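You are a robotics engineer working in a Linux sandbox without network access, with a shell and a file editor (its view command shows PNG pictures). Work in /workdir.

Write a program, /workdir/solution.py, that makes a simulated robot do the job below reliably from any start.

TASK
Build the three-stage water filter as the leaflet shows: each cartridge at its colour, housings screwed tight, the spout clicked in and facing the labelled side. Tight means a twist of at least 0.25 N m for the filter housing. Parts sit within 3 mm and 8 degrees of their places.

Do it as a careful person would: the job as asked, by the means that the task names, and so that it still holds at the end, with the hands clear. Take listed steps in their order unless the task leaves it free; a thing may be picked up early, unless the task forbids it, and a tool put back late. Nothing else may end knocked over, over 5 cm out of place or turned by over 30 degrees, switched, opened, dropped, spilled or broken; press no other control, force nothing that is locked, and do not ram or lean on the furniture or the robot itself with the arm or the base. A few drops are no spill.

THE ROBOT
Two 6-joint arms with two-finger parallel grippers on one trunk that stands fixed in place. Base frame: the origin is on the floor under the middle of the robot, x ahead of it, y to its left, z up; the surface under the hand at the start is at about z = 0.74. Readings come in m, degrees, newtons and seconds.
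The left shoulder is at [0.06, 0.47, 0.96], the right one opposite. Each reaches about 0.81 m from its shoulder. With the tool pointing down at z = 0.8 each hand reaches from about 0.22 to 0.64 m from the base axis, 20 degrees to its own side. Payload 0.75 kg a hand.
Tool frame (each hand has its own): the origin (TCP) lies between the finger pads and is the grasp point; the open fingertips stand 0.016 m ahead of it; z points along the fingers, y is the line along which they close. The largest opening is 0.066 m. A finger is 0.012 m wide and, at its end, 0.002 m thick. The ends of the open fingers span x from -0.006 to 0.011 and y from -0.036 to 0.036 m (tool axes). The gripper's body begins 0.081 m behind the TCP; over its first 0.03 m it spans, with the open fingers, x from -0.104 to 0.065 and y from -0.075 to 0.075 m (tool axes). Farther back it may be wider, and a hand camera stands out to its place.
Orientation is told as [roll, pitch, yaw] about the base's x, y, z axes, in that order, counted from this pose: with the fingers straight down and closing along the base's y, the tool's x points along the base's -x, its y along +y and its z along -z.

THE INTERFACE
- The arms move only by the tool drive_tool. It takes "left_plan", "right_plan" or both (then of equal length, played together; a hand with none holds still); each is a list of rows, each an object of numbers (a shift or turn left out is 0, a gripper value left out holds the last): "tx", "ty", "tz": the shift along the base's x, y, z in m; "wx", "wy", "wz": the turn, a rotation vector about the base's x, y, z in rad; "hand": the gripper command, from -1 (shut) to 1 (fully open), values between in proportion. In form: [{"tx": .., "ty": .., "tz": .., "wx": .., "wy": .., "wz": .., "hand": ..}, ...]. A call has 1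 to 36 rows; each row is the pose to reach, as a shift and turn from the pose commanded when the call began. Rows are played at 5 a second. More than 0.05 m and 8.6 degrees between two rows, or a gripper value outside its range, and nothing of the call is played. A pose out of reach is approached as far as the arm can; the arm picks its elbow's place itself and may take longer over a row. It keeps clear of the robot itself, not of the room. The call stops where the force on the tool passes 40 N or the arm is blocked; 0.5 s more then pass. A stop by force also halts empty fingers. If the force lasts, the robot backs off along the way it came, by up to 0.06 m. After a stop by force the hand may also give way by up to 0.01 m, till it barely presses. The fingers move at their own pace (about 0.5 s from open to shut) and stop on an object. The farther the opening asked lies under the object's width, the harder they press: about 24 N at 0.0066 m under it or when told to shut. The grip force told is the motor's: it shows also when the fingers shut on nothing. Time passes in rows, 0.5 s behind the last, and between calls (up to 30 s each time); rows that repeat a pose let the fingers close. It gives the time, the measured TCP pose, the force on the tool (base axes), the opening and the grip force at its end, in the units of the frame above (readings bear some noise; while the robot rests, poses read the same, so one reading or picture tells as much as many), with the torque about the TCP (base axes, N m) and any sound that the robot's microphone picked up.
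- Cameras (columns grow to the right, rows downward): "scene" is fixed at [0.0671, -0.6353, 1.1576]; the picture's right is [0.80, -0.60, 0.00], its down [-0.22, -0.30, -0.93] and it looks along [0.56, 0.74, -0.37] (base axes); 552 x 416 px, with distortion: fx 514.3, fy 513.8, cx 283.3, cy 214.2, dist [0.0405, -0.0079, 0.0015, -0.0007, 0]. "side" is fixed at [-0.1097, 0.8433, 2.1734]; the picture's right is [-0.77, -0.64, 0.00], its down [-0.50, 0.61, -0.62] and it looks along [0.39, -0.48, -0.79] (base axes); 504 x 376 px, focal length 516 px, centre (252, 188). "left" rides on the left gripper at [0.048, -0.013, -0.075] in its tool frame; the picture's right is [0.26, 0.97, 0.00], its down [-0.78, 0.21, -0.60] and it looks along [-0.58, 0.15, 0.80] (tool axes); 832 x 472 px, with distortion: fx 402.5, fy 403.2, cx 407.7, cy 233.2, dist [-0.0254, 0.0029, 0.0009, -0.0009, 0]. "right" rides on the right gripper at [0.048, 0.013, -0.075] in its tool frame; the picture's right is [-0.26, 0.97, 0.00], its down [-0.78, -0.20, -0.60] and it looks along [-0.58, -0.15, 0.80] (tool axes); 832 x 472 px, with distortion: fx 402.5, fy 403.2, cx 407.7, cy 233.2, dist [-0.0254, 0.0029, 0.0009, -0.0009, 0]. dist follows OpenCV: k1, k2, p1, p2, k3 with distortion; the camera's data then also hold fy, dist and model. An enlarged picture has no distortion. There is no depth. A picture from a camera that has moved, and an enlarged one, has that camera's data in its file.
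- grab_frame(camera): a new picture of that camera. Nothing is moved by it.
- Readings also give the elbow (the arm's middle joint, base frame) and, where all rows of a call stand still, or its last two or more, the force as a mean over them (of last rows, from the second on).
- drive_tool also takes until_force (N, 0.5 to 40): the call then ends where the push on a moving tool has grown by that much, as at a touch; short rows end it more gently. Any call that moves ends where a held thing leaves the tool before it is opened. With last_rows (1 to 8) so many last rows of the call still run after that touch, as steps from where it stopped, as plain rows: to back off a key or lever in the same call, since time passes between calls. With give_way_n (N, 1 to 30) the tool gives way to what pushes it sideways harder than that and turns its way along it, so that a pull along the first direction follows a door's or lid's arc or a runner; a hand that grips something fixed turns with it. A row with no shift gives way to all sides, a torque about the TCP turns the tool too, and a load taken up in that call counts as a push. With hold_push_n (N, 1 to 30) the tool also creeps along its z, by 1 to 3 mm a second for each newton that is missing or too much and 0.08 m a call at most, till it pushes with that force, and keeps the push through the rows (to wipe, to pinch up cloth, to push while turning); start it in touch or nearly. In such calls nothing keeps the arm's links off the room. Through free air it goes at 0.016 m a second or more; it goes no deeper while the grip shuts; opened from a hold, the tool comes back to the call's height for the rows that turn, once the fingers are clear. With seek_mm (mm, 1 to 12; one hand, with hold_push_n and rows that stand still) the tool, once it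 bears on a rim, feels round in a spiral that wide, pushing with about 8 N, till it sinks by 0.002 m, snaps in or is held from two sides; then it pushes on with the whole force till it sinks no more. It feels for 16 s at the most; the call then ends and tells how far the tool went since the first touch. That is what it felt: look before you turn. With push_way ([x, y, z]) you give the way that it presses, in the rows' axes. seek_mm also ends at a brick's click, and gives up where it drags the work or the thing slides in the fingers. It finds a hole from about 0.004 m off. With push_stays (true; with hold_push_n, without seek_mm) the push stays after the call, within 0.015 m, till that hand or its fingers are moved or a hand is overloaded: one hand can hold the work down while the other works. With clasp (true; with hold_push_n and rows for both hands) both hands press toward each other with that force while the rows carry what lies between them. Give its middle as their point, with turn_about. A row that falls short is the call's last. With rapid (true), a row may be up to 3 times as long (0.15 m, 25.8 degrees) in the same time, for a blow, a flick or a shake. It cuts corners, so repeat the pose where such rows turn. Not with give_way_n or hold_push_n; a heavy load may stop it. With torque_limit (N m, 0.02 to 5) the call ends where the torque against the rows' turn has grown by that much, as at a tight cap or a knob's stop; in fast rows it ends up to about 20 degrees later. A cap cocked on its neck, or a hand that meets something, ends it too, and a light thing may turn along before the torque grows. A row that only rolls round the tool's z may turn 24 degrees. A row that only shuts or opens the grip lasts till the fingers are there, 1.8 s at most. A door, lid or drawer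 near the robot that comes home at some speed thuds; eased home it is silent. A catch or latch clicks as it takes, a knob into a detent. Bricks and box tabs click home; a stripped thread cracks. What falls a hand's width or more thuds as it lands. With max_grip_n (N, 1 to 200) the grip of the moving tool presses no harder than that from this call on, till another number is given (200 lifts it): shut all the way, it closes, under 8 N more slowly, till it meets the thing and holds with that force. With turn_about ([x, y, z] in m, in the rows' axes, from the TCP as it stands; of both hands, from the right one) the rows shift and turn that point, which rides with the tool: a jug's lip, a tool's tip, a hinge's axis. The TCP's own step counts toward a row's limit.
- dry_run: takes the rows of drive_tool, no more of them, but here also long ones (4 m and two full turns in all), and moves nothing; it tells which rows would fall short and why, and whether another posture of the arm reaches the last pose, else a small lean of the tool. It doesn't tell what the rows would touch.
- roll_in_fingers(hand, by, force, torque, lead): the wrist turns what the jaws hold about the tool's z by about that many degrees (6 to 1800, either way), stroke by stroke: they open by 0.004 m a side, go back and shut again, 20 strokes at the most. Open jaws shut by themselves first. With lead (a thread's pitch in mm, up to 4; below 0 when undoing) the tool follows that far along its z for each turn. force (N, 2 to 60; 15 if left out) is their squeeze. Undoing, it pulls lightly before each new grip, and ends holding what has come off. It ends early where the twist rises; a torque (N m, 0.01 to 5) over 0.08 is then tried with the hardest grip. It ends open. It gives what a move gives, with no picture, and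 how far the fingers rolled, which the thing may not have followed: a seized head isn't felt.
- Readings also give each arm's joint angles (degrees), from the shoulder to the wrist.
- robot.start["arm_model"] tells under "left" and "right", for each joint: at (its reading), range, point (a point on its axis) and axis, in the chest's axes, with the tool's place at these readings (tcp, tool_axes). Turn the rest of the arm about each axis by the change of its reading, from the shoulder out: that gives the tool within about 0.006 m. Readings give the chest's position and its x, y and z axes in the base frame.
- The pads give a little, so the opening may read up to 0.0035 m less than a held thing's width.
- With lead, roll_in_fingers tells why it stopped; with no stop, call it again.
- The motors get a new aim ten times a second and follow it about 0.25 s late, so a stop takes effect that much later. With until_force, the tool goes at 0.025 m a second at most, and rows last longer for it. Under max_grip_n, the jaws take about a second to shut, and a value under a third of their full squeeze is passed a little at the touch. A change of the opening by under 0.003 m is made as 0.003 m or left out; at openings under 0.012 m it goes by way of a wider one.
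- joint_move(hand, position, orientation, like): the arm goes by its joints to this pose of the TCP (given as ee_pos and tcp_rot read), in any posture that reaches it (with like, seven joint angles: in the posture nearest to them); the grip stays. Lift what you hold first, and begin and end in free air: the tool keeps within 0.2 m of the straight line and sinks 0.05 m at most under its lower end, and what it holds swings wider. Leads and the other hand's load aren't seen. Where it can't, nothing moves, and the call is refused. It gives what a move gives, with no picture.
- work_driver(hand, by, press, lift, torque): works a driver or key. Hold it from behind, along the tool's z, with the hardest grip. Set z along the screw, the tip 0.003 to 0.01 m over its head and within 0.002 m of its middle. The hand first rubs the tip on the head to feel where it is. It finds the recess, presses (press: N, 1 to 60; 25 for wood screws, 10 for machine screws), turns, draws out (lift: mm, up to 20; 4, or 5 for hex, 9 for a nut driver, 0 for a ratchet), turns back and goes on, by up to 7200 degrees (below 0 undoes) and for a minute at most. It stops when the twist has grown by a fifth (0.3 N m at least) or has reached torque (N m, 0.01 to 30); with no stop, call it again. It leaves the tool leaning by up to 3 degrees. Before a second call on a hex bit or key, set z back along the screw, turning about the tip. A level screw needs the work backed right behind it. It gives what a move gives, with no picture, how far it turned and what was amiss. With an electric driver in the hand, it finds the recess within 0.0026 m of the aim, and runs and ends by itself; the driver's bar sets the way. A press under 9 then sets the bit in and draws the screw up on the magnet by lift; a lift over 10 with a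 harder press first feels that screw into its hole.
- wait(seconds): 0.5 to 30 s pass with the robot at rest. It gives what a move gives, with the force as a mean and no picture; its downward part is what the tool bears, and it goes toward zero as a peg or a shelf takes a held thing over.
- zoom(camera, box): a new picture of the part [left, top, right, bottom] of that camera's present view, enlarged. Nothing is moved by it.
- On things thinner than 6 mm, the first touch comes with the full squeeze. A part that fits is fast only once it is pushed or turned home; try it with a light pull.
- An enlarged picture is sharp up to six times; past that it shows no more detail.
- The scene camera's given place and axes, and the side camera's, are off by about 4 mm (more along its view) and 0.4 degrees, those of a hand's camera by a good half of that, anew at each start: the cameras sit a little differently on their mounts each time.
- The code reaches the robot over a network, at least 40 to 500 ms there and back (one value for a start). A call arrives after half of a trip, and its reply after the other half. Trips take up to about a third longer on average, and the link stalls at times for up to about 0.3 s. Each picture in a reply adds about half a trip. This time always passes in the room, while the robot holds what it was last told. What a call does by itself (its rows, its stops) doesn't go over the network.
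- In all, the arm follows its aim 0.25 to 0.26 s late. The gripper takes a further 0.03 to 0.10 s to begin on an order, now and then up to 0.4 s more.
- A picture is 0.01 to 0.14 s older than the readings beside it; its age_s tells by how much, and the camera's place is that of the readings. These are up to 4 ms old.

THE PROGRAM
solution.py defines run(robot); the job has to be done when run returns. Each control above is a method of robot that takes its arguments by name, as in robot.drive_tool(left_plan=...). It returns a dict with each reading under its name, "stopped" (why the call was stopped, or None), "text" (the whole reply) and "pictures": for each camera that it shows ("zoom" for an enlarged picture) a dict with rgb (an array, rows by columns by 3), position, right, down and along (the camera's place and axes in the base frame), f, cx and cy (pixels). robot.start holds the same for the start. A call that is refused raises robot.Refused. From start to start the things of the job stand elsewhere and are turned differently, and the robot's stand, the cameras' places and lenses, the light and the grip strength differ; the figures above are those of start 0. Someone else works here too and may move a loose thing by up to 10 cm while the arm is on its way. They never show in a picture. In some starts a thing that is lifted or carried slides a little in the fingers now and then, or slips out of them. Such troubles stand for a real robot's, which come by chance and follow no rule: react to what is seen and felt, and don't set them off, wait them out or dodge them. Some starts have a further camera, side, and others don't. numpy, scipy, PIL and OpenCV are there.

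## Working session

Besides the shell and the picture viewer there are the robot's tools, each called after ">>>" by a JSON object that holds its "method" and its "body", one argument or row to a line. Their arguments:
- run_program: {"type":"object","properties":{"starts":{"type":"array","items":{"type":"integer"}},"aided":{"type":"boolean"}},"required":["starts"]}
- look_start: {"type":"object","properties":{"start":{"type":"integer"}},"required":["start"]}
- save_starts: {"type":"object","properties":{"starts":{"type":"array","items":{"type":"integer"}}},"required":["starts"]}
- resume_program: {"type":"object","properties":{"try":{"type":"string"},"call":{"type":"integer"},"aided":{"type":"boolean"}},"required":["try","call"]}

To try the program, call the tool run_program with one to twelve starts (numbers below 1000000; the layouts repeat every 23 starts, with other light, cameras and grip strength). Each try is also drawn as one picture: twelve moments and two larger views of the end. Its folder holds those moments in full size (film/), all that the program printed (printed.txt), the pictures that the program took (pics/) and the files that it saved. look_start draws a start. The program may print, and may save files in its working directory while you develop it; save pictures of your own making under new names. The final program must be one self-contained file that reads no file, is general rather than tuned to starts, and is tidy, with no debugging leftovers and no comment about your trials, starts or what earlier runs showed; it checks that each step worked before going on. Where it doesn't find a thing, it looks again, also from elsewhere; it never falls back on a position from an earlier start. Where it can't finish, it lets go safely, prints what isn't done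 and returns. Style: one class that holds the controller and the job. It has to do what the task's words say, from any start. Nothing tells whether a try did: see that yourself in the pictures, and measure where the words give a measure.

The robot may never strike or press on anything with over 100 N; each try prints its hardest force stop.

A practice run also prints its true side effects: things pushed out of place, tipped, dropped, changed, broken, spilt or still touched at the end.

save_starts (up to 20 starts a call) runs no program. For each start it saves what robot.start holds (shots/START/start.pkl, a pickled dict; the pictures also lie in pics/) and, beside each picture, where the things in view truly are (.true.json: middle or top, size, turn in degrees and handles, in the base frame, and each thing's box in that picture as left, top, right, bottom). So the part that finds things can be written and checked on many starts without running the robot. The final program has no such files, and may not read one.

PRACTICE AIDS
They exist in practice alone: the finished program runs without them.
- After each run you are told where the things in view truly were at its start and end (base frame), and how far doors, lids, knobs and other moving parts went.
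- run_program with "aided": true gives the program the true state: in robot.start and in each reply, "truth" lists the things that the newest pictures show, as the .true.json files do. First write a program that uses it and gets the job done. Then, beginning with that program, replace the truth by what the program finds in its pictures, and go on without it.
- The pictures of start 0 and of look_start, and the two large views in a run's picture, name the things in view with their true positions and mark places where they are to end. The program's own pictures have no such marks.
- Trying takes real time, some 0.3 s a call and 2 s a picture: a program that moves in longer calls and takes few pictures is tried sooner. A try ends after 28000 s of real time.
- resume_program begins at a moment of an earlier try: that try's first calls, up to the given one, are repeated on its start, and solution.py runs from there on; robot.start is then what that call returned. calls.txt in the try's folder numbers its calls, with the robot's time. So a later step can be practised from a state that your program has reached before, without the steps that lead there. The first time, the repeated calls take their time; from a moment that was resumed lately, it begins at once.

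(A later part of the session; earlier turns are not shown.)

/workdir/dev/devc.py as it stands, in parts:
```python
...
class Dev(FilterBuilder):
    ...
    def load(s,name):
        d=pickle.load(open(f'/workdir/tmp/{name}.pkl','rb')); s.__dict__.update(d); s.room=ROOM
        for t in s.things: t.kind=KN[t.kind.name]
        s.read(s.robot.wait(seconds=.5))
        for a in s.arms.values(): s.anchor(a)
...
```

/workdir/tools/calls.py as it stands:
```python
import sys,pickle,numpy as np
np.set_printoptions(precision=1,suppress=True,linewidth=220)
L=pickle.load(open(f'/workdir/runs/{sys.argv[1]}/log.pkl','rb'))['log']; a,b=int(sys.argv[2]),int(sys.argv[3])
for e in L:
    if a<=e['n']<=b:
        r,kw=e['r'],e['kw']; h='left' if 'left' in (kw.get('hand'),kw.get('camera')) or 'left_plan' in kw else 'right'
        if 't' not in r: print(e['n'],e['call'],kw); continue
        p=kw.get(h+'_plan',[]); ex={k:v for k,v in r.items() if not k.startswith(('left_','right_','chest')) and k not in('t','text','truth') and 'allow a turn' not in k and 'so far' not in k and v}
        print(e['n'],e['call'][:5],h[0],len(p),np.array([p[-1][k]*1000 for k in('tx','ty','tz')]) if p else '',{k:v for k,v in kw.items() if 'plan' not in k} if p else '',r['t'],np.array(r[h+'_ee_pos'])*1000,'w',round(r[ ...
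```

```bash
cd /workdir && python tools/calls.py 033_start2 838 858 | cut -c1-260; cat dev/devc.py | cut -c1-260; ls runs/033_start2 | head
```

```text
838 drive r 12 [-130.1    2.2  -50.2] {} 2514.4 [ 493.6 -449.3  886.5] w 66.0 0.0 F [7.8, -2.1, -2.6] [0.05, 0.02, 0.03] [  -5.1   10.8  116.7   33.1   33.  -109.5] 
839 zoom {'camera': 'right', 'box': [191, 127, 647, 385]}
840 drive r 15 [ 80.3 127.6  50.1] {} 2519.3 [ 572.3 -324.6  937.6] w 26.0 0.0 F [-9.0, -4.2, -0.5] [0.0, 0.12, 0.05] [17.5 29.9 71.  -4.7 68.6 22.1] 
841 zoom {'camera': 'right', 'box': [229, 0, 556, 185]}
842 drive r 5 [  8.3   0.2 -18.8] {} 2521.8 [ 579.5 -322.2  917.6] w 26.0 0.0 F [-11.4, -4.1, -1.3] [0.01, 0.07, 0.05] [17.5 32.6 70.3 -4.7 66.9 22.2] 
843 drive r 8 [  8.3  -4.5 -57.7] {} 2524.3 [ 588.8 -321.7  864.2] w 26.0 0.1 F [-2.3, 0.1, 2.2] [0.04, -0.05, 0.08] [17.2 37.7 72.  -4.9 60.  22.6] 
844 drive r 2 [ 1.8 -0.4  1.8] {} 2525.6 [ 588.3 -323.   862. ] w 26.0 0.0 F [-11.7, -3.4, 0.5] [-0.02, -0.1, 0.02] [17.1 38.  71.7 -4.9 60.6 22.6] 
845 drive r 2 [2.1 0.6 8. ] {} 2526.9 [ 589.3 -323.5  862.4] w 26.0 0.0 F [-2.5, 0.0, -2.1] [0.11, -0.08, -0.07] [17.1 38.  71.6 -5.1 60.4 22.6] 
846 drive r 2 [0.9 0.9 5.4] {} 2528.2 [ 590.6 -322.5  863.1] w 26.0 0.1 F [7.3, 2.7, -3.3] [-0.07, 0.1, -0.04] [17.1 38.  71.6 -4.9 60.  22.5] 
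847 drive r 2 [0. 0. 0.] {} 2529.7 [ 591.1 -322.6  863.6] w 4.0 24.0 F [9.9, 2.9, 0.4] [-0.05, 0.11, -0.09] [17.  37.9 71.6 -4.9 59.9 22.5] 
848 drive r 8 [  3.9   0.6 -10.6] {} 2532.2 [ 594.7 -321.6  866. ] w 4.0 23.7 F [-16.4, -4.9, 3.4] [-0.02, -0.24, 0.04] [16.8 40.3 66.5 -3.9 65.2 21.5] 
849 grab_frame {'camera': 'right'}
850 drive r 12 [ 0.2  0.1 55.4] {} 2536.2 [ 595.4 -322.1  901.3] w 4.0 23.6 F [0.3, 1.0, -5.1] [-0.01, -0.13, -0.08] [16.6 38.4 63.  -3.5 70.5 20.7] 
851 grab_frame {'camera': 'right'}
852 drive r 19 [-326.5  230.2   11.8] {} 2541.6 [275.4 -95.  939.1] w 2.2 23.8 F [1.5, 0.4, 3.4] [-0.06, 0.12, 0.01] [ 64.8  18.5  88.9 -10.4  74.9 100. ] 
853 joint l 0   2542.7 [ 293.9  478.6 1024.9] w 66.0 0.0 F [0.0, -0.2, 0.3] [0.0, 0.01, -0.01] [ -3.7 -22.3 119.1   1.8  84.7  -3.6] 
854 joint r 0   2543.8 [275.4 -94.8 938.6] w 2.2 24.2 F [1.6, 1.8, -0.2] [0.06, 0.01, 0.03] [ 64.8  18.6  88.9 -10.4  74.8 100. ] 
855 drive r 13 [  19.2 -387.3   75.3] {} 2547.3 [ 295.9 -478.7 1020.2] w 1.0 24.2 F [6.0, 1.2, 1.1] [-0.09, -0.06, -0.07] [ -2.  -21.9 119.7  -0.1  83.5  -1.2] 
856 drive r 17 [-219.1  468.5    4.9] {} 2551.7 [  79.8  -15.5 1018. ] w 1.0 23.7 F [2.0, -6.9, -1.8] [-0.17, 0.02, 0.01] [ 98.7   7.   95.1 -29.9  62.8 155.8] 
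857 drive r 2 [0. 0. 0.] {} 2553.8 [  79.9  -16.  1018. ] w 65.5 0.0 F [-0.6, -1.9, -2.2] [0.12, -0.03, -0.04] [ 98.7   7.   95.1 -29.8  63.  155.7] 
858 grab_frame {'camera': 'right'}
from prog import *
import sys, prog, pickle, time, traceback
np.set_printoptions(precision=2,suppress=True,linewidth=200)
KINDS={'white':CARTRIDGES[0],'black':CARTRIDGES[1],'orange':CARTRIDGES[2],'sealing':RING,'filter housing':HOUSING,'filter spout':SPOUT,'tray':TRAY,'filter base':BASE}
def known(t): return any((n in t['name'] if n=='tray' else t['name'].startswith(n)) for n in KINDS)
def true_thing(t):
    kind=[k for n,k in KINDS.items() if (n in t['name'] if n=='tray' else t['name'].startswith(n))][-1]; c=np.array(t['centre']); yaw=t['yaw']*DEG
    if kind is TRAY: T=flat_pose([c[0],c[1],yaw+np.pi/2])
    elif kind is BASE: T=flat_pose([c[0],c[1],yaw])
    elif kind is SPOUT: T=pose(rot(Z,yaw-np.pi/2),c)@pose(place=[-.028,0,-.0745])
    elif t['tilt']>45: T=pose(rot(Z,yaw)@rot(Y,np.pi/2),c)@pose(place=-UP*kind.height/2)
    else: T=pose(place=c-UP*kind.height/2)
    return kind,T
def middle(kind,T): return apply(T,np.array([.028,0,.0745])) if kind is SPOUT else centre(kind,T)
import builtins
def divert():
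    f=open('out.txt','w',buffering=1); real=builtins.print
    def pr(*a,**k): k['file']=f; real(*a,**k)
    globals()['print']=pr; prog.print=pr; return pr
class Log:
    cap=1250
    def __init__(s,robot): s.r=robot; s.start=robot.start; s.Refused=robot.Refused; s.log=[]; s.n=0; s.last=robot.start
    def __getattr__(s,name):
        def f(**kw):
            if s.n>=Log.cap: raise TimeoutError('call cap')
            s.n+=1; r=s.last=getattr(s.r,name)(**kw)
            s.log.append(dict(n=s.n,call=name,kw=kw,r={k:v for k,v in r.items() if k!='pictures'},cpu=time.process_time())); return r
        return f
class Dev(FilterBuilder):
    def __init__(s,robot):
        s.meta=[]; s.recs=[]; s.tag='start'; super().__init__(Log(robot))
    def read(s,r):
        s.reply=r
        if r.get('heard'): print('HEARD',s.robot.n,r['heard'])
        return super().read(r)
    def persist(s,step,*a):
        s.tag={'take_stock':'explore','fetch_base':'drag'}.get(step.__name__,'job'); ok=super().persist(step,*a)
        print('STEP',s.robot.n,step.__name__,'ok' if ok else 'FAILED','t%.0f'%s.reply['t'],np.round(flat_place(s.base.pose)*[1000,1000,1/DEG]),'trust %s'%np.sort([x.trust for x in s.sightings])[:4]); return ok
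    def fit(s,part):
        ok=super().fit(part); ok and print('HOME',s.robot.n,part.kind.name); return ok
    def note_base(s,v):
        ok=super().note_base(v)
        if not ok and s.base or ok and s.sightings[-1].trust<.45: print(' note',s.robot.n,ok and '%.2f'%s.sightings[-1].trust)
        return ok
    def search(s,part): print('SEARCH',s.robot.n,part.kind.name); super().search(part)
    def plan_slide(s):
        arm,T,pull=p=super().plan_slide(); print('SLIDE',s.robot.n,np.round(flat_place(s.base.pose)*[1000,1000,1/DEG]),arm.hand[0],'%.0f@%.0f l%.0f drag %d'%(norm(pull)*1000,bearing(pull)/DEG,180-tilt(T)/DEG,s.drag)); return p
    def stroke(s,arm,seat,span,speed,limit):
        r=super().stroke(arm,seat,span,speed,limit); s.strokes.append('%s%s'%(limit,'!' if r else '')); return r
    def screw(s,*a):
        s.strokes=[]; r=super().screw(*a); print('SCREW',s.robot.n,r,*s.strokes); return r
    def click(s,*a):
        n=s.robot.n; r=super().click(*a); print('CLICK',n,s.robot.n,r,[round(e['r']['right_contact_force'][2]) for e in s.robot.log[n:]]); return r
    def press_ring(s,*a): print('PRESS',s.robot.n); super().press_ring(*a)
    def develop(s,arm,picture):
        v=super().develop(arm,picture); v.n=s.robot.n
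        s.meta.append(dict(n=s.robot.n,hand=arm.hand,q=v.q,errors=arm.errors.copy(),width=arm.width,tag=s.tag,truth=s.robot.last.get('truth'),zoom='dist' not in picture,
                           things=[(t.kind.name,t.pose.copy()) for t in s.things],held=arm.held and (arm.held.kind.name,arm.grasp.copy())))
        return v
    def truth(s,name='',cam='side'):
        return [t for t in s.robot.grab_frame(camera=cam)['truth'] if name in t['name']]
    def all_truth(s):
        d={}
        for r in [s.robot.start]+[e['r'] for e in s.robot.log]:
            for t in filter(known,r.get('truth') or []): d[t['name'],tuple(np.round(np.array(t['centre'])/.02))]=t
        return list(d.values())
    def say(s,a,tag=''):
        r=s.reply; T=s.tool(a); h=a.hand
        extra=[f'{k}: {v}' for k,v in r.items() if not k.startswith(('left_','right_','chest')) and k not in('t','text','truth','pictures') and 'allow a turn' not in k and v]
        print(tag,h[0],s.robot.n,np.round(apply(inverse(s.base.pose),T[:3,3])*1000,1) if s.base else '','q6 %.0f w %.1f'%(a.q[5]/DEG,a.width*1000),r[h+'_finger_force'],'F',r[h+'_contact_force'],'tz',r[h+'_ft_torque'][2],*[x[:110] for x in extra])
    def rel(s,kind,T):
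        """estimate and truth of the centre, both in the base's frame"""
        if s.base is None: return ''
        e=apply(inverse(s.base.pose),middle(kind,T)); out='est %s t%.1f'%(np.round(e*1000,1),tilt(T)/DEG)+(' yaw %.1f'%(wrap(bearing(T[:,X])-bearing(s.base.pose[:,X])+np.pi/2)/DEG) if kind is SPOUT else '')
        tr=s.robot.last.get('truth')
        for t in tr or []:
            if t['name']=='filter base': s.tb=true_thing(t)[1]
        if tr and hasattr(s,'tb'):
            c=[(apply(inverse(s.tb),np.array(t["centre"]))-e,t['tilt']) for t in tr if known(t) and true_thing(t)[0].name==kind.name]
            if c: d,t=min(c,key=lambda x:norm(x[0])); out+=' true-est %s t%.1f'%(np.round(d*1000,1),t)
        return out
    def recognise(s,part,guesses,views,*a,**k):
        ok=super().recognise(part,guesses,views,*a,**k); K,T=part.kind,part.pose
        if k.get('least_edges')==.62 and not ok: pass
        elif not ok or sys._getframe(1).f_code.co_name!='pick' and s.tag!='explore': print(' rec',s.robot.n,sys._getframe(1).f_code.co_name,K.name,'OK' if ok else 'FAIL','v%d'%len(views),'e%.2f c%.2f'%(edge_match(K.edges,T,views,.8*MM,s.screens(part,T)),colour
        s.recs.append(dict(n=[v.n for v in views],kind=K.name,guesses=np.array(guesses),pose=T,ok=ok,by=sys._getframe(1).f_code.co_name,index=[t is part for t in s.things].index(True),things=[(t.kind.name,t.pose.copy()) for t in s.things]))
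        return ok
    def settle(s,arm,T,tip=np.zeros(3),*a,**k):
        n=s.robot.n; m=lambda:np.round((apply(s.tool(arm),tip)-apply(T,tip))*1000,1); m0=m(); super().settle(arm,T,tip,*a,**k); s.robot.n-n>3 and print('  settle',n,arm.hand[0],m0,'->',m(),s.robot.n-n)
    def pick(s,part,arm,stance,hold):
        h=part.kind.holds[hold]; aim=stance@h
        print('HOLD',s.robot.n,part.kind.name,arm.hand,'lean %.0f/%.0f camz %.1f z%.0f'%(180-tilt(part.pose@aim)/DEG,180-tilt(h)/DEG,h[2,0],h[2,3]*1000),'q',np.round(s.posture(arm,part.pose@aim)/DEG),'slant %.0f'%(np.arcsin(aim[2,1])/DEG)); return super().pick
    def anchor(s,arm):
        if s.reply.get('stopped') and 'torque' not in s.reply['stopped']: s.say(arm,'STOP')
        super().anchor(arm)
    def let_go(s,arm,*a,**k):
        T=s.tool(arm,arm.goal); super().let_go(arm,*a,**k); d=gap(s.tool(arm,arm.goal),T)[:3]; norm(d[:2])>.005 and print(' BACK',s.robot.n,np.round(d*1000))
    def draw_out(s,arm):
        sc=[]; f=prog.edge_match; prog.edge_match=lambda *a:(sc.append(f(*a)),sc[-1])[1]
        try: super().draw_out(arm)
        finally: prog.edge_match=f; print('DRAW',s.robot.n,np.array(sc),'sag %.1f'%(gap(s.tool(arm,arm.goal),s.tool(arm))[Z]*1000))
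    def lower(s,arm,*a,**k):
        n=s.robot.n; r=super().lower(arm,*a,**k); s.robot.n-n>1 and print(' LOWER',n,arm.held.kind.name,s.robot.n-n,r); return r
    def save(s):
        pickle.dump(dict(log=s.robot.log,meta=s.meta,recs=s.recs,errors={h:a.errors for h,a in s.arms.items()},places=s.base_places),open('log.pkl','wb')); print('cpu %.0f calls %d t %.0f'%(time.process_time(),s.robot.n,s.reply['t']))
    def dump(s,name):
        pickle.dump({k:v for k,v in s.__dict__.items() if k not in('robot','meta','recs','troubles')},open(f'/workdir/tmp/{name}.pkl','wb')); print('DUMP',name,s.robot.n)
    def load(s,name):
        d=pickle.load(open(f'/workdir/tmp/{name}.pkl','rb')); s.__dict__.update(d); s.room=ROOM
        for t in s.things: t.kind=KN[t.kind.name]
        s.read(s.robot.wait(seconds=.5))
        for a in s.arms.values(): s.anchor(a)
KN={k.name:k for k in (RING,*CARTRIDGES,HOUSING,SPOUT,TRAY,BASE,SLEEVE)}
calls.txt
film
film.png
log.pkl
out.txt
pics
printed.txt
solution.py
```

```bash
cd /workdir && cat src/60_motion.py src/70_looking.py src/75_stock.py src/80_base.py
```

```text
HOVER, PITCH = 28 * MM, 4 * MM


class FilterBuilder:
    """The controller and the job. A step that goes wrong raises RuntimeError, and its part is tried afresh."""

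    def __init__(self, robot):
        self.robot, self.random = robot, np.random.default_rng(0)
        self.troubles = (RuntimeError, ValueError, robot.Refused)
        self.room, self.things, self.parts, self.base = ROOM + UNSEEN, [], [], None
        self.sightings, self.base_places, self.drag = [], [], 16.0
        self.doubted, self.snapped, self.lost = set(), False, None
        self.arms = {hand: Record(hand=hand, errors=np.zeros(17), camera_offsets=[], opening=WIDE, held=None, visited=[])
                     for hand in SIDE}
        self.read(robot.start)
        for arm in self.arms.values():
            arm.first_view = self.develop(arm, robot.start["pictures"][arm.hand])
            arm.command = arm.q

    # Moving the arms

    def read(self, reply):
        self.snapped |= "snap" in str(reply.get("heard"))
        weight = np.array([8.0] * 3 + [1.0] * 3)
        for hand, arm in self.arms.items():
            q = np.delete(reply[hand + "_joint angles"], 2) * JOINT_SIGNS[hand] * DEG
            axes = Rotation.from_euler("xyz", reply[hand + "_tcp_rot"], degrees=True).as_matrix() @ DOWN
            arm.read_pose = pose(axes, reply[hand + "_ee_pos"])
            arm.q = q + damped_step(jacobian(hand, q) * weight[:, None], gap(arm.read_pose, forward(hand, q)) * weight, 1)
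            arm.width = reply[hand + "_width"]
        return reply

    def tool(self, arm, q=None):
        return true_tool(arm.hand, arm.q if q is None else q, arm.errors)

    def posture(self, arm, T):
        return joints_for(arm.hand, inverse(mount(arm.hand, arm.errors)) @ T) - arm.errors[:6]

    def lead(self, arm, q, way, push=np.zeros(3)):
        """The command at which the soft joints, moving that way, come to rest at q while the tool pushes so hard."""
        give = COMPLIANCE * joint_loads(arm.hand, q, -push)
        return q - give + way * (FRICTION + LOAD_FRICTION * abs(give))

    def anchor(self, arm):
        """Sets the commanded pose outright, where it isn't known."""
        arm.goal, arm.way = np.clip(arm.q, *JOINT_RANGE), np.zeros(6)
        command = self.lead(arm, arm.goal, 0)
        T = forward(arm.hand, command)
        angles = Rotation.from_matrix(T[:3, :3] @ DOWN).as_euler("xyz", degrees=True)
        like = np.insert(command * JOINT_SIGNS[arm.hand] / DEG, 2, 0)
        with suppress(self.robot.Refused):
            self.read(self.robot.joint_move(hand=arm.hand, position=T[:3, 3].tolist(), orientation=angles.tolist(),
                                            like=like.tolist()))
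            arm.command = command

    def play(self, arm, commands, **options):
        for first in range(0, len(commands), 36):
            part = np.array(commands[first:first + 36])
            steps = gap(forward(arm.hand, part), forward(arm.hand, arm.command))
            rows = [dict(zip(("tx", "ty", "tz", "wx", "wy", "wz"), step), hand=2 * arm.opening / WIDE - 1)
                    for step in steps.tolist()]
            stop = self.read(self.robot.drive_tool(**{arm.hand + "_plan": rows}, **options))["stopped"]
            arm.command = arm.q if stop else part[-1]
            if stop:
                self.anchor(arm)
                raise RuntimeError(stop)

    def follow(self, arm, path, speed, push=np.zeros(3), **options):
        """Takes the arm through the postures, easing in and out."""
        path = filled([arm.goal, *path])
        if joint_margin(path).min() < -2 * DEG:
            raise RuntimeError("a move would leave the arm's reach")
        ways = [arm.way]
        for step in np.diff(path, axis=0):
            ways.append(np.clip(ways[-1] + step / (0.15 * DEG), -1, 1))
        commands = filled([arm.command, *self.lead(arm, path[1:], np.array(ways[1:]), push)])
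        poses = forward(arm.hand, commands)
        steps = gap(poses[1:], poses[:-1])
        time = np.r_[0, np.cumsum(np.maximum(norm(steps[:, :3]) / 0.044, norm(steps[:, 3:]) / (8 * DEG)) + 1e-9)]
        pace = np.convolve(np.ones(int(time[-1] / speed) + 1), np.ones(3 if time[-1] > 0.4 else 1))
        moments = np.cumsum(np.r_[pace, 0]) / pace.sum() * time[-1]
        arm.goal, arm.way = path[-1], ways[-1]
        self.play(arm, np.transpose([np.interp(moments, time, joint) for joint in commands.T]), **options)

    def line(self, arm, start, end):
        step = gap(end, start)
        count = int(max(norm(step[:3]) / 0.01, norm(step[3:]) / (4 * DEG))) + 2
        return self.posture(arm, moved(start, np.linspace(0, 1, count)[1:, None] * step))

    def glide(self, arm, T, speed=0.4, **options):
        self.follow(arm, self.line(arm, self.tool(arm, arm.goal), T), speed, **options)

    def shift(self, arm, step, speed=0.4, **options):
        self.glide(arm, moved(self.tool(arm, arm.goal), step), speed, **options)

    def settle(self, arm, T, tip=np.zeros(3), tolerance=0.9 * MM):
        """Nudges the arm, mainly at the wrist, which sticks least, till a point on the tool is where T would have it."""
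        freedom, weight = np.array([0.1, 0.4, 0.1, 1, 1, 1]), np.array([1, 1, 0.5, 0.02, 0.02, 0.02])
        for nudges in range(10):
            now = self.tool(arm)
            miss = np.r_[apply(T, tip) - apply(now, tip), gap(T, now)[3:]] * weight
            if norm(miss[:3]) < tolerance * (1 + nudges / 10):
                break
            J = jacobian(arm.hand, arm.q, tip) * weight[:, None] * freedom
            self.follow(arm, [arm.goal + 1.5 / (2 + nudges) * freedom * damped_step(J, miss, 0.004)], 0.4)

    def grip(self, arm, opening):
        arm.opening = opening
        self.play(arm, [arm.command] * 2)

    # Keeping clear

    def obstacles(self, arm, ignore=(), alone=False):
        solids, other = list(self.room), self.arms[OTHER[arm.hand]]
        if not alone:
            T, joints, _ = chain(other.hand, other.q)
            solids += placed(GRIPPER, T) + [rod(a / MM, b / MM, 45) for a, b in zip(joints[1:3], joints[2:4])]
        for thing in self.things:
            if not any(thing is spared for spared in (arm.held, *ignore)):
                solids += placed(thing.kind.solids, thing.pose)
        return solids

    def surroundings(self, part):
        """What stands on or beside the table, apart from the part."""
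        return ROOM[1:] + [solid for thing in self.things if thing is not part for solid in placed(thing.kind.solids, thing.pose)]

    def clearance(self, arm, postures, opening=None, ignore=(), working=False):
        """How far the arm and its load are from all else. In working postures the fingertips may touch down, and neither
        the load counts nor the other arm, which will make way."""
        T, joints, _ = chain(arm.hand, postures + arm.errors[:6])
        balls = np.vstack([PALM, finger_balls(arm.width if opening is None else opening)])
        if arm.held and not working:
            balls = np.vstack([balls, np.insert(apply(arm.grasp, arm.held.kind.marks), 3, 0, 1)])
        raised = working * np.clip(balls[:, [Z]] + 4 * MM, 0, 9 * MM) * UP
        forearm = np.linspace(joints[..., 2, :], joints[..., 3, :], 8, axis=-2)
        points = apply(mount(arm.hand, arm.errors), np.concatenate([apply(T, balls[:, :3]) + raised, forearm], -2))
        return (distance_to(self.obstacles(arm, ignore, working), points) - np.r_[balls[:, 3], [0.04] * 8]).min(-1)

    def ease(self, arm, tools, back, opening, ignore):
        """How well the arm can come to each tool pose from that far back: near 1 is comfortably, 0 only just."""
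        postures = self.posture(arm, moved(tools, np.multiply.outer([0, 0.5, 1], back + 0 * tools[..., :3, 3])))
        ease = joint_margin(postures).min(0) / (7 * DEG)
        inside = ease > 0
        room = self.clearance(arm, postures[:, inside], opening, ignore, working=True).min(0)
        ease[inside] = np.minimum(ease[inside], room / (5 * MM))
        return np.tanh(ease)

    def route(self, arm, goal):
        """A way to the posture, raised as far as it needs to be to stay clear; None if there is none."""
        ends, best, least = np.array([arm.goal, goal]), None, np.inf
        for attempt in range(60):
            out = self.random.normal(UP, 0.25, (2, 3)) * self.random.uniform(0, 3 * MM * attempt, (2, 1))
            near = self.posture(arm, moved(self.tool(arm, ends), out))
            near = np.where(joint_margin(near)[:, None] > 0, near, ends)
            rise = self.random.uniform(0.2, 1, (2, 1)) * min(attempt, 35) * DEG
            high = np.clip(near + rise * np.array([[0, -1, 0, 0, np.cos(q[3]), 0] for q in near]), *JOINT_RANGE)
            path = filled([arm.goal, near[0], *high, near[1], goal])
            room = self.clearance(arm, path)
            gone = np.r_[0, np.cumsum(norm(np.diff(forward(arm.hand, path)[:, :3, 3], axis=0)))]
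            wanted = np.minimum(room[0] + 0.1 * gone, room[-1] + 0.1 * (gone[-1] - gone)) - 1 * MM
            lack = (np.minimum(wanted, 0.035 if arm.held else 0.022) - room).max()
            if lack <= 0:
                return path
            if lack < least and room.min() > min(room[0] - 1 * MM, room[-1] - 1 * MM, 8 * MM):
                best, least = path, lack
        return best

    def travel(self, arm, T):
        path = self.route(arm, self.posture(arm, T))
        if path is None:
            raise RuntimeError("there is no clear way for the arm")
        self.follow(arm, path, 0.7 if arm.held else 1)

    def park(self, arm):
        rest = pose(tool_axes(0, 0), [0.3, 0.48 * SIDE[arm.hand], 1.02])
        if norm(gap(rest, self.tool(arm))[:3]) > 0.03:
            self.travel(arm, rest)

    def make_way(self, arm):
        self.park(self.arms[OTHER[arm.hand]])

    # Looking

    def develop(self, arm, picture):
        axes = Rotation.from_matrix(np.transpose([picture["right"], picture["down"], picture["along"]])).as_matrix()
        arm.camera_offsets.append(picture["position"] - apply(arm.read_pose, CAMERA_MOUNT[arm.hand][:3, 3]))
        told = pose(axes, picture["position"] - np.median(arm.camera_offsets, 0))
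        arm.q = joints_for(arm.hand, told @ inverse(CAMERA_MOUNT[arm.hand]))
        K = np.array([[picture["f"], 0, picture["cx"]], [0, picture.get("fy", picture["f"]), picture["cy"]], [0, 0, 1]])
        rgb = np.ascontiguousarray(picture["rgb"], np.uint8)
        if "dist" in picture:
            maps = cv2.initUndistortRectifyMap(K, np.array(picture["dist"], float), None, K, rgb.shape[1::-1], cv2.CV_32FC1)
            rgb = cv2.remap(rgb, *maps, cv2.INTER_CUBIC, borderMode=cv2.BORDER_REPLICATE)
        view = Record(arm=arm, q=arm.q, camera=true_camera(arm.hand, arm.q, arm.errors), rgb=rgb,
                      focus=K.diagonal()[:2], centre=K[:2, 2])
        view.free = free_of_fingers(view, self.tool(arm), arm.width)
        return view

    def look(self, arm, points=None):
        """A new view, enlarged to the points if there are any."""
        if points is not None:
            size = np.array(arm.first_view.free.shape[::-1])
            pixels = project(arm.first_view, points, true_camera(arm.hand, arm.q, arm.errors)).clip(0, size)
            half = size * np.clip(((np.ptp(pixels, axis=0) + 50) / size).max(), 0.25, 1) / 2
            if half[0] < 0.42 * size[0]:
                middle = np.clip((pixels.min(0) + pixels.max(0)) / 2, half, size - half)
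                box = np.r_[middle - half, middle + half].astype(int).tolist()
                return self.develop(arm, self.robot.zoom(camera=arm.hand, box=box)["pictures"]["zoom"])
        return self.develop(arm, self.robot.grab_frame(camera=arm.hand)["pictures"][arm.hand])

    def take_vantage(self, arm, points, weights=1, distances=(0.16, 0.3), slopes=(0.55, 1), ignore=()):
        """Moves the camera, if it can, to where it sees most of the points, from a new side and in a new posture."""
        count, draw = 3000, self.random.uniform
        targets = points[self.random.integers(len(points), size=count)]
        axes = tool_axes(bearing(targets - shoulder(arm.hand)) + draw(-0.8, 0.8, count), draw(-10, 60, count) * DEG,
                         draw(-np.pi, np.pi, count)) @ CAMERA_MOUNT[arm.hand][:3, :3]
        sight = unit(axes @ [0, -0.15, 1])
        cameras = pose(axes, targets - sight * draw(*distances, (count, 1)))
        postures = self.posture(arm, cameras @ inverse(CAMERA_MOUNT[arm.hand]))
        usable = np.nonzero((joint_margin(postures) > 4 * DEG) & (np.digitize(-sight[:, Z], slopes) == 1))[0][:200]
        usable = usable[self.clearance(arm, postures[usable], WIDE) > 0.025]
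        obstacles = self.obstacles(arm, ignore)[len(self.room):]
        middle, scores = points.mean(0), []
        last_side = unit(true_camera(arm.hand, arm.q, arm.errors)[:3, 3] - middle)
        for camera, q in zip(cameras[usable], postures[usable]):
            seen = shown(arm.first_view, points, camera) & (norm(points - camera[:3, 3]) < 1.3 * distances[1])
            novelty = min([1] + [norm((q - earlier) * [2, 2, 2, 1, 1, 0.5]) for earlier in arm.visited[-8:]])
            scores.append(np.mean(seen * weights) * (1 + novelty + min(0.7, norm(unit(camera[:3, 3] - middle) - last_side))))
        best = np.argsort(scores)[:-40:-1]
        clear = [1.01 - hidden(obstacles, points, camera[:3, 3]).mean() for camera in cameras[usable[best]]]
        for k in usable[best[np.argsort(-np.take(scores, best) * clear)[:5]]]:
            path = self.route(arm, postures[k])
            if path is not None:
                arm.visited.append(postures[k])
                self.follow(arm, path, 1)
                if arm.opening < WIDE:
                    self.grip(arm, WIDE)
                return

    def survey(self, arm, middle, reach, count):
        """Views that together cover the table around a place."""
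        grid = xyz(*np.mgrid[0.22:0.76:0.03, -0.6:0.61:0.03], TABLE + 0.04).reshape(-1, 3)
        grid = grid[norm(grid[:, :2] - middle[:2]) < reach]
        weights, views = 1.2 - norm(grid[:, :2] - middle[:2]) / reach, []
        for _ in range(count):
            self.take_vantage(arm, grid, weights, (0.26, 0.4))
            views.append(self.look(arm))
            weights[shown(views[-1], grid)] *= 0.35
        return views

    def calibrate(self):
        """Fits both arms' errors, and the places where the base has stood, to all sightings of the base."""
        x = np.r_[self.arms["left"].errors, self.arms["right"].errors, np.ravel(self.base_places)]
        prior = np.r_[ERROR_SPREAD ** -2, ERROR_SPREAD ** -2, np.zeros(len(x) - 34)]
        for _ in range(3):
            information, slope = np.diag(prior + 1e-3), prior * x
            for s in self.sightings:
                used = np.r_[np.arange(17) + 17 * (s.hand == "right"), 34 + 3 * s.place + np.arange(3)]
                miss, J = linearised(lambda v: gap(inverse(flat_pose(v[:, 17:])) @ true_camera(s.hand, s.q, v[:, :17]),
                                                   s.camera) @ s.weight.T, x[used])
                s.trust = 1 / (1 + miss @ miss / 40)
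                information[np.ix_(used, used)] += s.trust * J.T @ J
                slope[used] += s.trust * J.T @ miss
            x = x - np.linalg.solve(information, slope)
        self.arms["left"].errors, self.arms["right"].errors = x[:17], x[17:34]
        self.base_places = list(x[34:].reshape(-1, 3))
        self.base.pose = flat_pose(self.base_places[-1])

    def note_base(self, view):
        """Adds the view to the calibration if it shows the base's holes."""
        sighting = sight_base(view)
        if not sighting:
            return False
        seen = true_camera(view.arm.hand, view.q, view.arm.errors) @ inverse(sighting.camera)
        if not self.base:
            self.base = self.add(BASE, seen)
        if self.base.unsettled:
            self.base_places.append(flat_place(seen))
            self.base.unsettled = False
        sighting.hand, sighting.q, sighting.place = view.arm.hand, view.q, len(self.base_places) - 1
        self.sightings.append(sighting)
        self.calibrate()
        if sighting.trust < 0.15:
            self.sightings.pop()
            self.calibrate()
            raise RuntimeError("the base isn't where it was")
        return True

    def study_base(self, arm, count):
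        for _ in range(3 * count):
            points = apply(self.base.pose, np.vstack([HOLES[::2], xyz(NECKS, LABELS, DECK), [SOCKET, 0, NECK_TOP]]))
            self.take_vantage(arm, points, distances=(0.18, 0.34), ignore=[self.base])
            count -= self.note_base(self.look(arm, None if self.base.unsettled else points))
            if not count:
                return
        raise RuntimeError("the base isn't seen well enough")

    def add(self, kind, T):
        self.things.append(Record(kind=kind, pose=T, place=None, home=False, tries=0, tight=None, unsettled=True))
        return self.things[-1]

    def explore(self):
        """Looks the table over from a safe height and calibrates both arms."""
        views = []
        for arm in self.arms.values():
            self.anchor(arm)
            self.park(arm)
        for arm in self.arms.values():
            views += self.survey(arm, xyz(0.52, 0.31 * SIDE[arm.hand], TABLE), 0.26, 4)
            for _ in range(12):
                views += self.survey(arm, xyz(0.5, 0, TABLE), 0.25, 1)
                if self.note_base(views[-1]) or self.base:
                    break
            else:
                raise RuntimeError("the base isn't to be seen")
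            self.study_base(arm, 6)
            self.park(arm)
        self.study_base(self.arms["left"], 1)
        for view in views:
            view.camera = true_camera(view.arm.hand, view.q, view.arm.errors)
        return views

    # Keeping stock

    def screens(self, part, T):
        return [solid for thing in self.things for solid in placed(thing.kind.solids, T if thing is part else thing.pose)]

    def recognise(self, part, guesses, views, spread=0.01, least_edges=0.38, least_score=0):
        """Fits the part's outline from each guess, and takes the best pose as the part's if it is good enough."""
        kind, best, others = part.kind, least_score, ROOM[:1] + self.surroundings(part)
        for T in guesses:
            T = refine(kind.edges, T, views, self.screens(part, T), [spread] * 3 + [15 * spread] * 3)
            edges, colours = edge_match(kind.edges, T, views, 0.8 * MM, self.screens(part, T)), colour_match(kind, T, views)
            buried = 0 if kind is BASE else np.mean(distance_to(others, apply(T, kind.marks)) < -6 * MM)
            score = edges + 0.6 * colours - 0.1 * np.sin(tilt(T)) - buried
            if edges > least_edges and score > best:
                best, part.pose = score, T
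        return best > least_score

    def seats(self, part):
        """The places on the base that are free for the part, and its pose at each."""
        taken = [thing.place for thing in self.things if thing.kind is part.kind and thing is not part]
        return {x: self.base.pose @ pose(ACROSS.T, [x, 0, part.kind.seat]) for x in part.kind.places if x not in taken}

    def spot(self, part, views, middle, reach, askew=True):
        """Whether the views show the part near the middle: resting flat or, if it may, askew on other things or on its seat."""
        kind, groups = part.kind, [[part.pose]]
        for ground in (None, self.surroundings(part)) if askew and kind.lift else (None,):
            groups += [resting_poses(kind, rest, views, middle, reach, ground, self.random) for rest in kind.rests]
        groups += [moved(seat, np.outer([0, 7 * MM], UP)) for seat in self.seats(part).values()
                   if askew and norm(seat[:2, 3] - middle[:2]) < reach]
        twins = [centre(kind, thing.pose) for thing in self.things if thing.kind is kind and thing is not part]
        guesses = [T for group in groups
                   for T in islice((T for T in group if all(norm(centre(kind, T) - twin) > 0.04 for twin in twins)), 3)]
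        return self.recognise(part, guesses, views, least_score=0.68)

    def onlooker(self, point):
        """The free arm that is best placed to look at the point; the other one makes way."""
        arm = min((arm for arm in self.arms.values() if not arm.held),
                  key=lambda arm: norm(point - shoulder(arm.hand)) + 0.5 * norm(point - self.tool(arm)[:3, 3]))
        self.make_way(arm)
        return arm

    def search(self, part):
        """Looks for the part from a safe height: around where it was, then all over the table."""
        for arm in self.arms.values():
            self.park(arm)
        last, room, self.room = centre(part.kind, part.pose), self.room, ROOM + UNSEEN
        try:
            for middle, reach in [(last, 0.14), (last, 0.2)] + [(xyz(0.45, y, TABLE), 0.28) for y in (0, 0.35, -0.35)]:
                views = self.survey(self.onlooker(middle), middle, reach, 5)
                if self.spot(part, views, middle, reach):
                    return
        finally:
            self.room = room
        raise RuntimeError(f"the {part.kind.name} isn't to be seen")

    def inspect(self, part):
        """Whether two close views show the part about where it is thought to be."""
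        points, middle = apply(part.pose, part.kind.marks), centre(part.kind, part.pose)
        arm, views = self.onlooker(middle), []
        for _ in range(2):
            self.take_vantage(arm, points, slopes=(0.55, 0.88), ignore=[part])
            views.append(self.look(arm, points))
        return self.recognise(part, [part.pose], views, least_edges=0.62) or self.spot(part, views, middle, 0.04)

    def locate(self, part):
        if not self.inspect(part):
            self.search(part)
            if not self.inspect(part):
                raise RuntimeError(f"the {part.kind.name} isn't seen well enough")

    def take_stock(self):
        """Finds all things, and lists the parts in the leaflet's order."""
        self.things, self.base, self.sightings, self.base_places = [], None, [], []
        views = self.explore()
        for hand, kinds in (("left", [TRAY, *CARTRIDGES] + [RING] * 3), ("right", [TRAY] + [HOUSING] * 3 + [SPOUT])):
            middle = xyz(0.5, 0.3 * SIDE[hand], TABLE)
            for kind in kinds:
                thing = self.add(kind, pose(place=middle))
                if not self.spot(thing, [view for view in views if view.arm.hand == hand], middle, 0.27, askew=False):
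                    self.search(thing)
                if kind is TRAY:
                    tray = thing
                elif kind is RING:
                    thing.bar = tray.pose[:3, Y]
                elif kind is SPOUT:
                    self.add(SLEEVE, thing.pose)
        handy = sorted(self.things, key=lambda thing: (tilt(thing.pose) > 1, thing.pose[X, 3]))
        self.parts = [thing for kind in (RING, *CARTRIDGES[::-1], HOUSING, SPOUT) for thing in handy if thing.kind is kind]
        self.room = ROOM
        return True

    def check_base(self):
        """Looks whether the base is still in its place; if it isn't, what is fitted to it has gone along."""
        before = self.base.pose
        try:
            self.locate(self.base)
        finally:
            after = flat_pose(flat_place(self.base.pose))
            shift = norm(apply(after, HOLES) - apply(before, HOLES)).max()
            self.base.unsettled |= shift > 1.5 * MM
            self.base.pose = after if shift > 1.5 * MM else before
            if shift > 0.01:
                self.doubted.add(RING.name)
            for thing in self.things:
                if thing.place is not None:
                    thing.pose = self.base.pose @ inverse(before) @ thing.pose

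    # Bringing the base within reach

    def slides(self):
        """Slides of one neck that the base has room for, in the order of how well a few more would then place it."""
        grid = xyz(*np.mgrid[0:1:0.004, -1:1:0.004, TABLE + 0.012:TABLE + 0.03:0.016])
        chart = distance_to(self.surroundings(self.base), grid, 0.1).min(-1)
        places, costs = slide_results(flat_place(self.base.pose), chart)
        moves = np.argwhere(np.isfinite(costs) & (np.arange(len(SLIDE_LENGTHS)) % 2 == 1)[:, None, None])
        places, costs = places[tuple(moves.T)], costs[tuple(moves.T)]
        merits = costs
        for extra in (0.004, 0.008, 0.012):
            further, later = (a.reshape(-1, *a.shape[3:]) for a in slide_results(places, chart))
            places, merits = further[later.argmin(0), range(len(moves))], np.minimum(merits, later.min(0) + extra)
        for length, neck, way in moves[np.argsort(merits + 0.05 * costs)]:
            yield neck, SLIDE_WAYS[way], SLIDE_LENGTHS[length]

    def plan_slide(self):
        """The jaws hold a neck firmly only along the line on which they close."""
        for neck, way, length in self.slides():
            skew, lean, roll = (a.ravel() * DEG for a in np.meshgrid([-22, -11, 0, 11, 22], range(-50, 51, 10), [0, 180]))
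            tools = pose(tool_axes(bearing(way) + np.pi / 2 + skew, lean, roll),
                         apply(self.base.pose, xyz(NECKS[neck], 0, DECK + 9 * MM + 4 * MM * abs(lean)))) @ pose(place=-FINGERTIP)
            pull = way * length
            options = []
            for arm in self.arms.values():
                ease = np.minimum(self.ease(arm, tools, 0.05 * UP, WIDE, ()),
                                  self.ease(arm, moved(tools, pull), 0.05 * UP, WIDE, [self.base]))
                waist_lever = abs(np.cross(tools[0, :3, 3] - shoulder(arm.hand), way)[Z])
                merit = np.where(ease > 0.2, ease - abs(skew) - 0.3 * abs(lean) - 5 * waist_lever, -np.inf)
                options.append((merit.max(), arm, tools[merit.argmax()], pull))
            merit, *plan = max(options, key=lambda option: option[0])
            if merit > -np.inf:
                return plan
        raise RuntimeError("the base can't be slid within reach")

    def slide_base(self):
        arm, T, pull = self.plan_slide()
        self.make_way(arm)
        self.travel(arm, moved(T, 0.05 * UP))
        self.glide(arm, T, 0.3)
        self.settle(arm, T, FINGERTIP, 1.5 * MM)
        self.grip(arm, 0)
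        self.base.unsettled = True
        if abs(arm.width - 46 * MM) > 5 * MM:
            raise RuntimeError("the fingers missed the base's neck")
        offset = np.cross(T[:3, 3] - self.base.pose[:3, 3], unit(pull))[Z]
        share = unit(pull) / np.hypot(1, offset / PIVOT)
        try:
            self.shift(arm, pull, 0.14, push=self.drag * share)
            self.drag = min(range(12, 28), key=lambda force: norm(self.lead(arm, arm.q, arm.way, force * share) - arm.command))
            self.anchor(arm)
        except RuntimeError:
            self.drag = min(self.drag + 5, 28)
        self.base.pose = moved(self.base.pose, gap(self.tool(arm), T)[:3] * [1, 1, 0])
        self.grip(arm, WIDE)
        self.shift(arm, 0.05 * UP)
        self.study_base(arm, 2)

    def fetch_base(self):
        """Slides the base once if it has to be; whether it is within reach. Less will do the more slides it has taken."""
        if overreach(flat_place(self.base.pose)) > (len(self.base_places) - 10) * MM:
            self.slide_base()
            return False
        for arm in self.arms.values():
            self.make_way(arm)
            self.study_base(arm, 4)
        return True
```

```bash
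cd /workdir && cat src/40_kinds.py && python - <<'E'
import pickle
d=pickle.load(open('runs/033_start2/log.pkl','rb'))
for e in d['log'][850:858]:
    print(e['n'],e['call'],e['r'].get('stopped'),e['r'].get('heard'),e['r'].get('right_width'),[ (t['centre'],t['tilt']) for t in e['r'].get('truth') or [] if 'spout'in t['name']])
E
```

```text
# Outlines are given in millimetres. Each row holds a point, the edge's direction there, the normals of the two faces
# that meet in it, and a radius if the edge is the flank of a tube around that point.

def tube(path, radius):
    points, along = (path[1:] + path[:-1]) / 2, unit(np.diff(path, axis=0))
    return np.vstack([np.c_[points * MM, way * along, np.zeros((len(points), 6)), np.full(len(points), radius * MM)]
                      for way in ((1, -1) if radius else (1,))])


def lathe(profile, x=0, count=16):
    """A turned shape. Its profile of radii and heights runs up the outside; the two ends only give directions."""
    profile, out, rows = np.array(profile, float), circle(count), []
    slopes = np.diff(profile, axis=0)
    normals = [unit(out * rise - UP * spread) for spread, rise in slopes]
    for (radius, z), below, above in zip(profile[1:], normals, normals[1:]):
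        rows.append(np.c_[(out * radius + [x, 0, z]) * MM, np.cross(UP, out), below, above, np.zeros(count)])
    for (radius, z), (spread, rise) in zip(profile, slopes):
        if spread == 0 and rise > 5:
            rows.append(tube(xyz(x, 0, z + np.linspace(0, rise, int(rise / 8) + 2)), radius))
    return np.vstack(rows)


def rectangle(middle, length, width, step):
    corners = np.add(middle, xyz([-1, 1, 1, -1, -1], [-1, -1, 1, 1, -1], 0) * [length / 2, width / 2, 0])
    return np.vstack([tube(np.linspace(a, b, int(norm(b - a) / step) + 2), 0) for a, b in zip(corners, corners[1:])])


RED, ORANGE, BLUE, BLACK, WHITE, GREY, WOOD, CHROME = range(8)


def patches(*groups):
    """Points behind which the picture should show a colour."""
    return np.vstack([np.c_[points * MM, np.full(len(points), colour)] for colour, points in groups])


def kind_of(name, solids, grips=(), **traits):
    """Turns are those that leave a thing looking the same. Lift is how far above the table it may rest, and grain the
    step of the search for it. Grips are pairs of a cost and poses of the tool; their depths tell how far they bring the
    fingertips past the thing. Lowered onto the base at one of its places, its foot meets what guides it at the height
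    entry, is let go at release, and is home at seat."""
    kind = Record(**{**dict(name=name, solids=solids, marks=skin(solids), turns=pose()[None], slants=pose()[None],
                            rests=[pose()], places=(), lift=6 * MM, grain=6 * MM), **traits})
    if grips:
        kind.costs, kind.holds = map(np.array, zip(*((cost, hold) for cost, group in grips for hold in group)))
        marks = apply(inverse(kind.holds), kind.marks)
        kind.depths = FINGER[0, 0] - marks[..., Z].min(1, where=abs(marks[..., X]) < 0.025, initial=-11 * MM)
    return kind


def lying(height, radius):
    return pose(rot(X, np.pi / 2), [0, height / 2 * MM, radius * MM])


def holds(point, leans, pad=(0, 0, 0)):
    """Poses of the tool that bring a place between its pads to the point."""
    lean, roll = (angles.ravel() * DEG for angles in np.meshgrid(leans, [0, 180]))
    return pose(tool_axes(0, lean, roll), np.multiply(point, MM)) @ pose(place=np.multiply(pad, -MM))


def barrel_grips(heights):
    """A low grip leaves room for a slip; a shallow one fits beside things."""
    return ([(0.012 * z, holds((0, 0, z), range(0, 91, 10))) for z in heights]
            + [(1.7, holds((0, 0, z), (60, 75, 90), (3, 0, 10))) for z in (15, 45, 80)])


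def centre(kind, T):
    return apply(T, kind.height / 2 * UP)


SPINS = pose(rot(Z, np.arange(0, 360, 10) * DEG))
ACROSS = rot(Z, np.pi / 2)
QUARTER = np.linspace(0, np.pi / 2, 7)
PIPE = np.vstack([xyz(0, 0, np.linspace(48, 110, 10)), xyz(28 - 28 * np.cos(QUARTER), 0, 116.3 + 28 * np.sin(QUARTER)),
                  xyz(43.5 + 18.5 * np.sin(QUARTER), 0, 125.8 + 18.5 * np.cos(QUARTER)), xyz(62, 0, [118, 111, 104])])
# A ring is held by its wall, so that it stays round. It squares itself to pads that come at a slant.
WALL = np.array([-26.5, 0, 2.25])
SLANTS = pose(rot(Y, -np.arange(0, 31, 10) * DEG), WALL * MM) @ pose(place=-WALL * MM)
RING = kind_of("sealing ring", [rod((0, 0, 0), (0, 0, 4.5), 28.7, 24.3)], turns=SPINS, slants=SLANTS, lift=11 * MM,
               places=NECKS[::-1], width=4.5 * MM, height=4.5 * MM, entry=46 * MM, release=46 * MM, seat=DECK, opening=14 * MM,
               grips=[(0, pose(ACROSS, WALL * MM) @ holds((0, 0, 0), range(-40, 41, 10), (3, 0, 12.5)))],
               edges=tube(circle(24)[np.arange(25) % 24] * 26.7 + 2.25 * UP, 2.25),
               colours=patches((RED, circle(16) * 26.5 + 2.25 * UP)))
CARTRIDGES = [kind_of(name + " cartridge", [rod((0, 0, 0), (0, 0, 92), 19.4)], turns=SPINS, rests=[pose(), lying(92, 19)],
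                      width=39 * MM, height=92 * MM, entry=SPIGOT_TOP, release=NECK_TOP, seat=NECK_TOP, opening=60 * MM,
                      places=[x], grips=barrel_grips((80, 62)), slants=pose(rot(X, [0, np.pi]), xyz(0, 0, [0, 92 * MM])),
                      edges=lathe([(8, 0), (19.4, 0), (19, 6.4), (19, 85.6), (19.4, 92), (7.8, 92), (7.8, 83)]),
                      colours=patches((colour, xyz(0, 0, np.arange(10, 83, 8)))))
              for x, name, colour in zip(NECKS, ("white", "black", "orange"), (WHITE, BLACK, ORANGE))]
HOUSING = kind_of("housing", [rod((0, 0, 0), (0, 0, 115), 27.8)], turns=SPINS, rests=[pose(), lying(115, 28)],
                  width=56 * MM, height=115 * MM, entry=137 * MM, release=36 * MM, seat=34 * MM, opening=WIDE,
                  places=NECKS, grips=barrel_grips((104, 94, 84, 72)),
                  edges=lathe([(24.5, 9), (24.5, 0), (27.9, 0), (27.4, 13.3), (27.4, 93), (27.6, 112), (24.8, 115), (0, 115)]),
                  colours=patches((BLUE, circle(8) * 18 + 110 * UP), (BLUE, circle(8) * 27 + 7 * UP)))
SPOUT = kind_of("spout", [rod((0, 0, 0), (0, 0, 18), 6), rod((0, 0, 18), (0, 0, 43), 10)]
                + [rod(PIPE[a], PIPE[b], 4.3) for a, b in ((0, 10), (10, 13), (13, 16), (16, 18), (18, 22), (22, 26))],
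                rests=[pose(), lying(149, 7), lying(149, 7) @ SPINS[18]], width=9 * MM, height=149 * MM,
                entry=48 * MM, release=31 * MM, seat=30 * MM, opening=26 * MM, places=[SOCKET],
                grips=[(0, holds((9, 0, 122), range(-40, 41, 10)))]
                + [(cost, pose(rot(Z, side * DEG), xyz(x, 0, z) * MM) @ holds((0, 0, 0), range(50, 91, 10), (3, 0, 11)))
                   for cost, x, z in ((1, 0, 75), (1, 0, 100), (1.5, 62, 111)) for side in (-115, -90, -65, 65, 90, 115)],
                edges=np.vstack([lathe([(6, 1), (6, 18), (9.8, 18), (9.8, 42.6), (4.6, 46)], count=8), tube(PIPE, 4.3)]),
                colours=patches((CHROME, xyz(0, 0, np.arange(5, 45, 9))), (CHROME, PIPE[1::3])))
SLEEVE = kind_of("spout's sleeve", [rod((0, 0, 0), (0, 0, 18), 9.5)])
TRAY = kind_of("tray", [block((-135, -105, 0), (135, 105, 4))]
               + [block((x - 2, -105, 0), (x + 2, 105, 14)) for x in (-133, 133)]
               + [block((-135, y - 2, 0), (135, y + 2, 14)) for y in (-103, 103)],
               lift=0, grain=12 * MM, height=14 * MM, edges=rectangle((0, 0, 13), 270, 210, 20),
               colours=patches((GREY, rectangle((0, 0, 8), 240, 180, 60)[:, :3] / MM),
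                               (WOOD, rectangle((0, 0, 8), 310, 250, 70)[:, :3] / MM)))
BASE = kind_of("base", [block((-150, -50, 0), (150, 50, 29)), rod((125, 0, 29), (125, 0, 48), 12)]
               + [rod((x, 0, 29), (x, 0, top), radius) for x in NECKS / MM for radius, top in ((23.5, 44), (6, 61))],
               lift=0, grain=8 * MM, height=61 * MM,
               edges=np.vstack([rectangle((0, 0, 28.5), 294, 94, 25), lathe([(11.7, 29), (11.7, 48), (7.7, 48), (6, 45)], 125)]
                               + [lathe([(23.5, 29), (23.5, 42), (20.5, 45), (6, 45), (6, 59)], x, 12) for x in NECKS / MM]
                               + [rectangle((x, LABELS / MM, 29), 50, 11, 10) for x in NECKS / MM]),
               colours=patches((GREY, rectangle((0, 10, 29), 270, 56, 50)[:, :3] / MM),
                               (WOOD, rectangle((0, 0, 29), 360, 160, 70)[:, :3] / MM)))
# The table, the robot's stand, and the slope at the table's far side behind which the leaflet stands.
ROOM = [block((140, -650, 640), (950, 650, 740)), block((-200, -650, 640), (190, 650, 835)),
        *placed([block((0, -270, 0), (150, 270, 310))], pose(rot(Y, 29 * DEG), [0.715, 0, TABLE]))]
UNSEEN = [block((140, -650, 640), (950, 650, 895))]
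851 grab_frame None None None [([0.578, -0.321, 0.858], 3)]
852 drive_tool None None 0.0022 [([0.263, -0.086, 0.9], 1)]
853 joint_move None None 0.0022 [([0.263, -0.086, 0.899], 1)]
854 joint_move None None 0.0022 [([0.263, -0.086, 0.899], 1)]
855 drive_tool None None 0.001 [([0.281, -0.478, 0.987], 9)]
856 drive_tool None None 0.001 [([0.079, 0.008, 0.99], 33)]
857 drive_tool None None 0.0655 [([0.047, 0.071, 0.841], 93)]
858 grab_frame None None None [([0.047, 0.071, 0.841], 93)]
```

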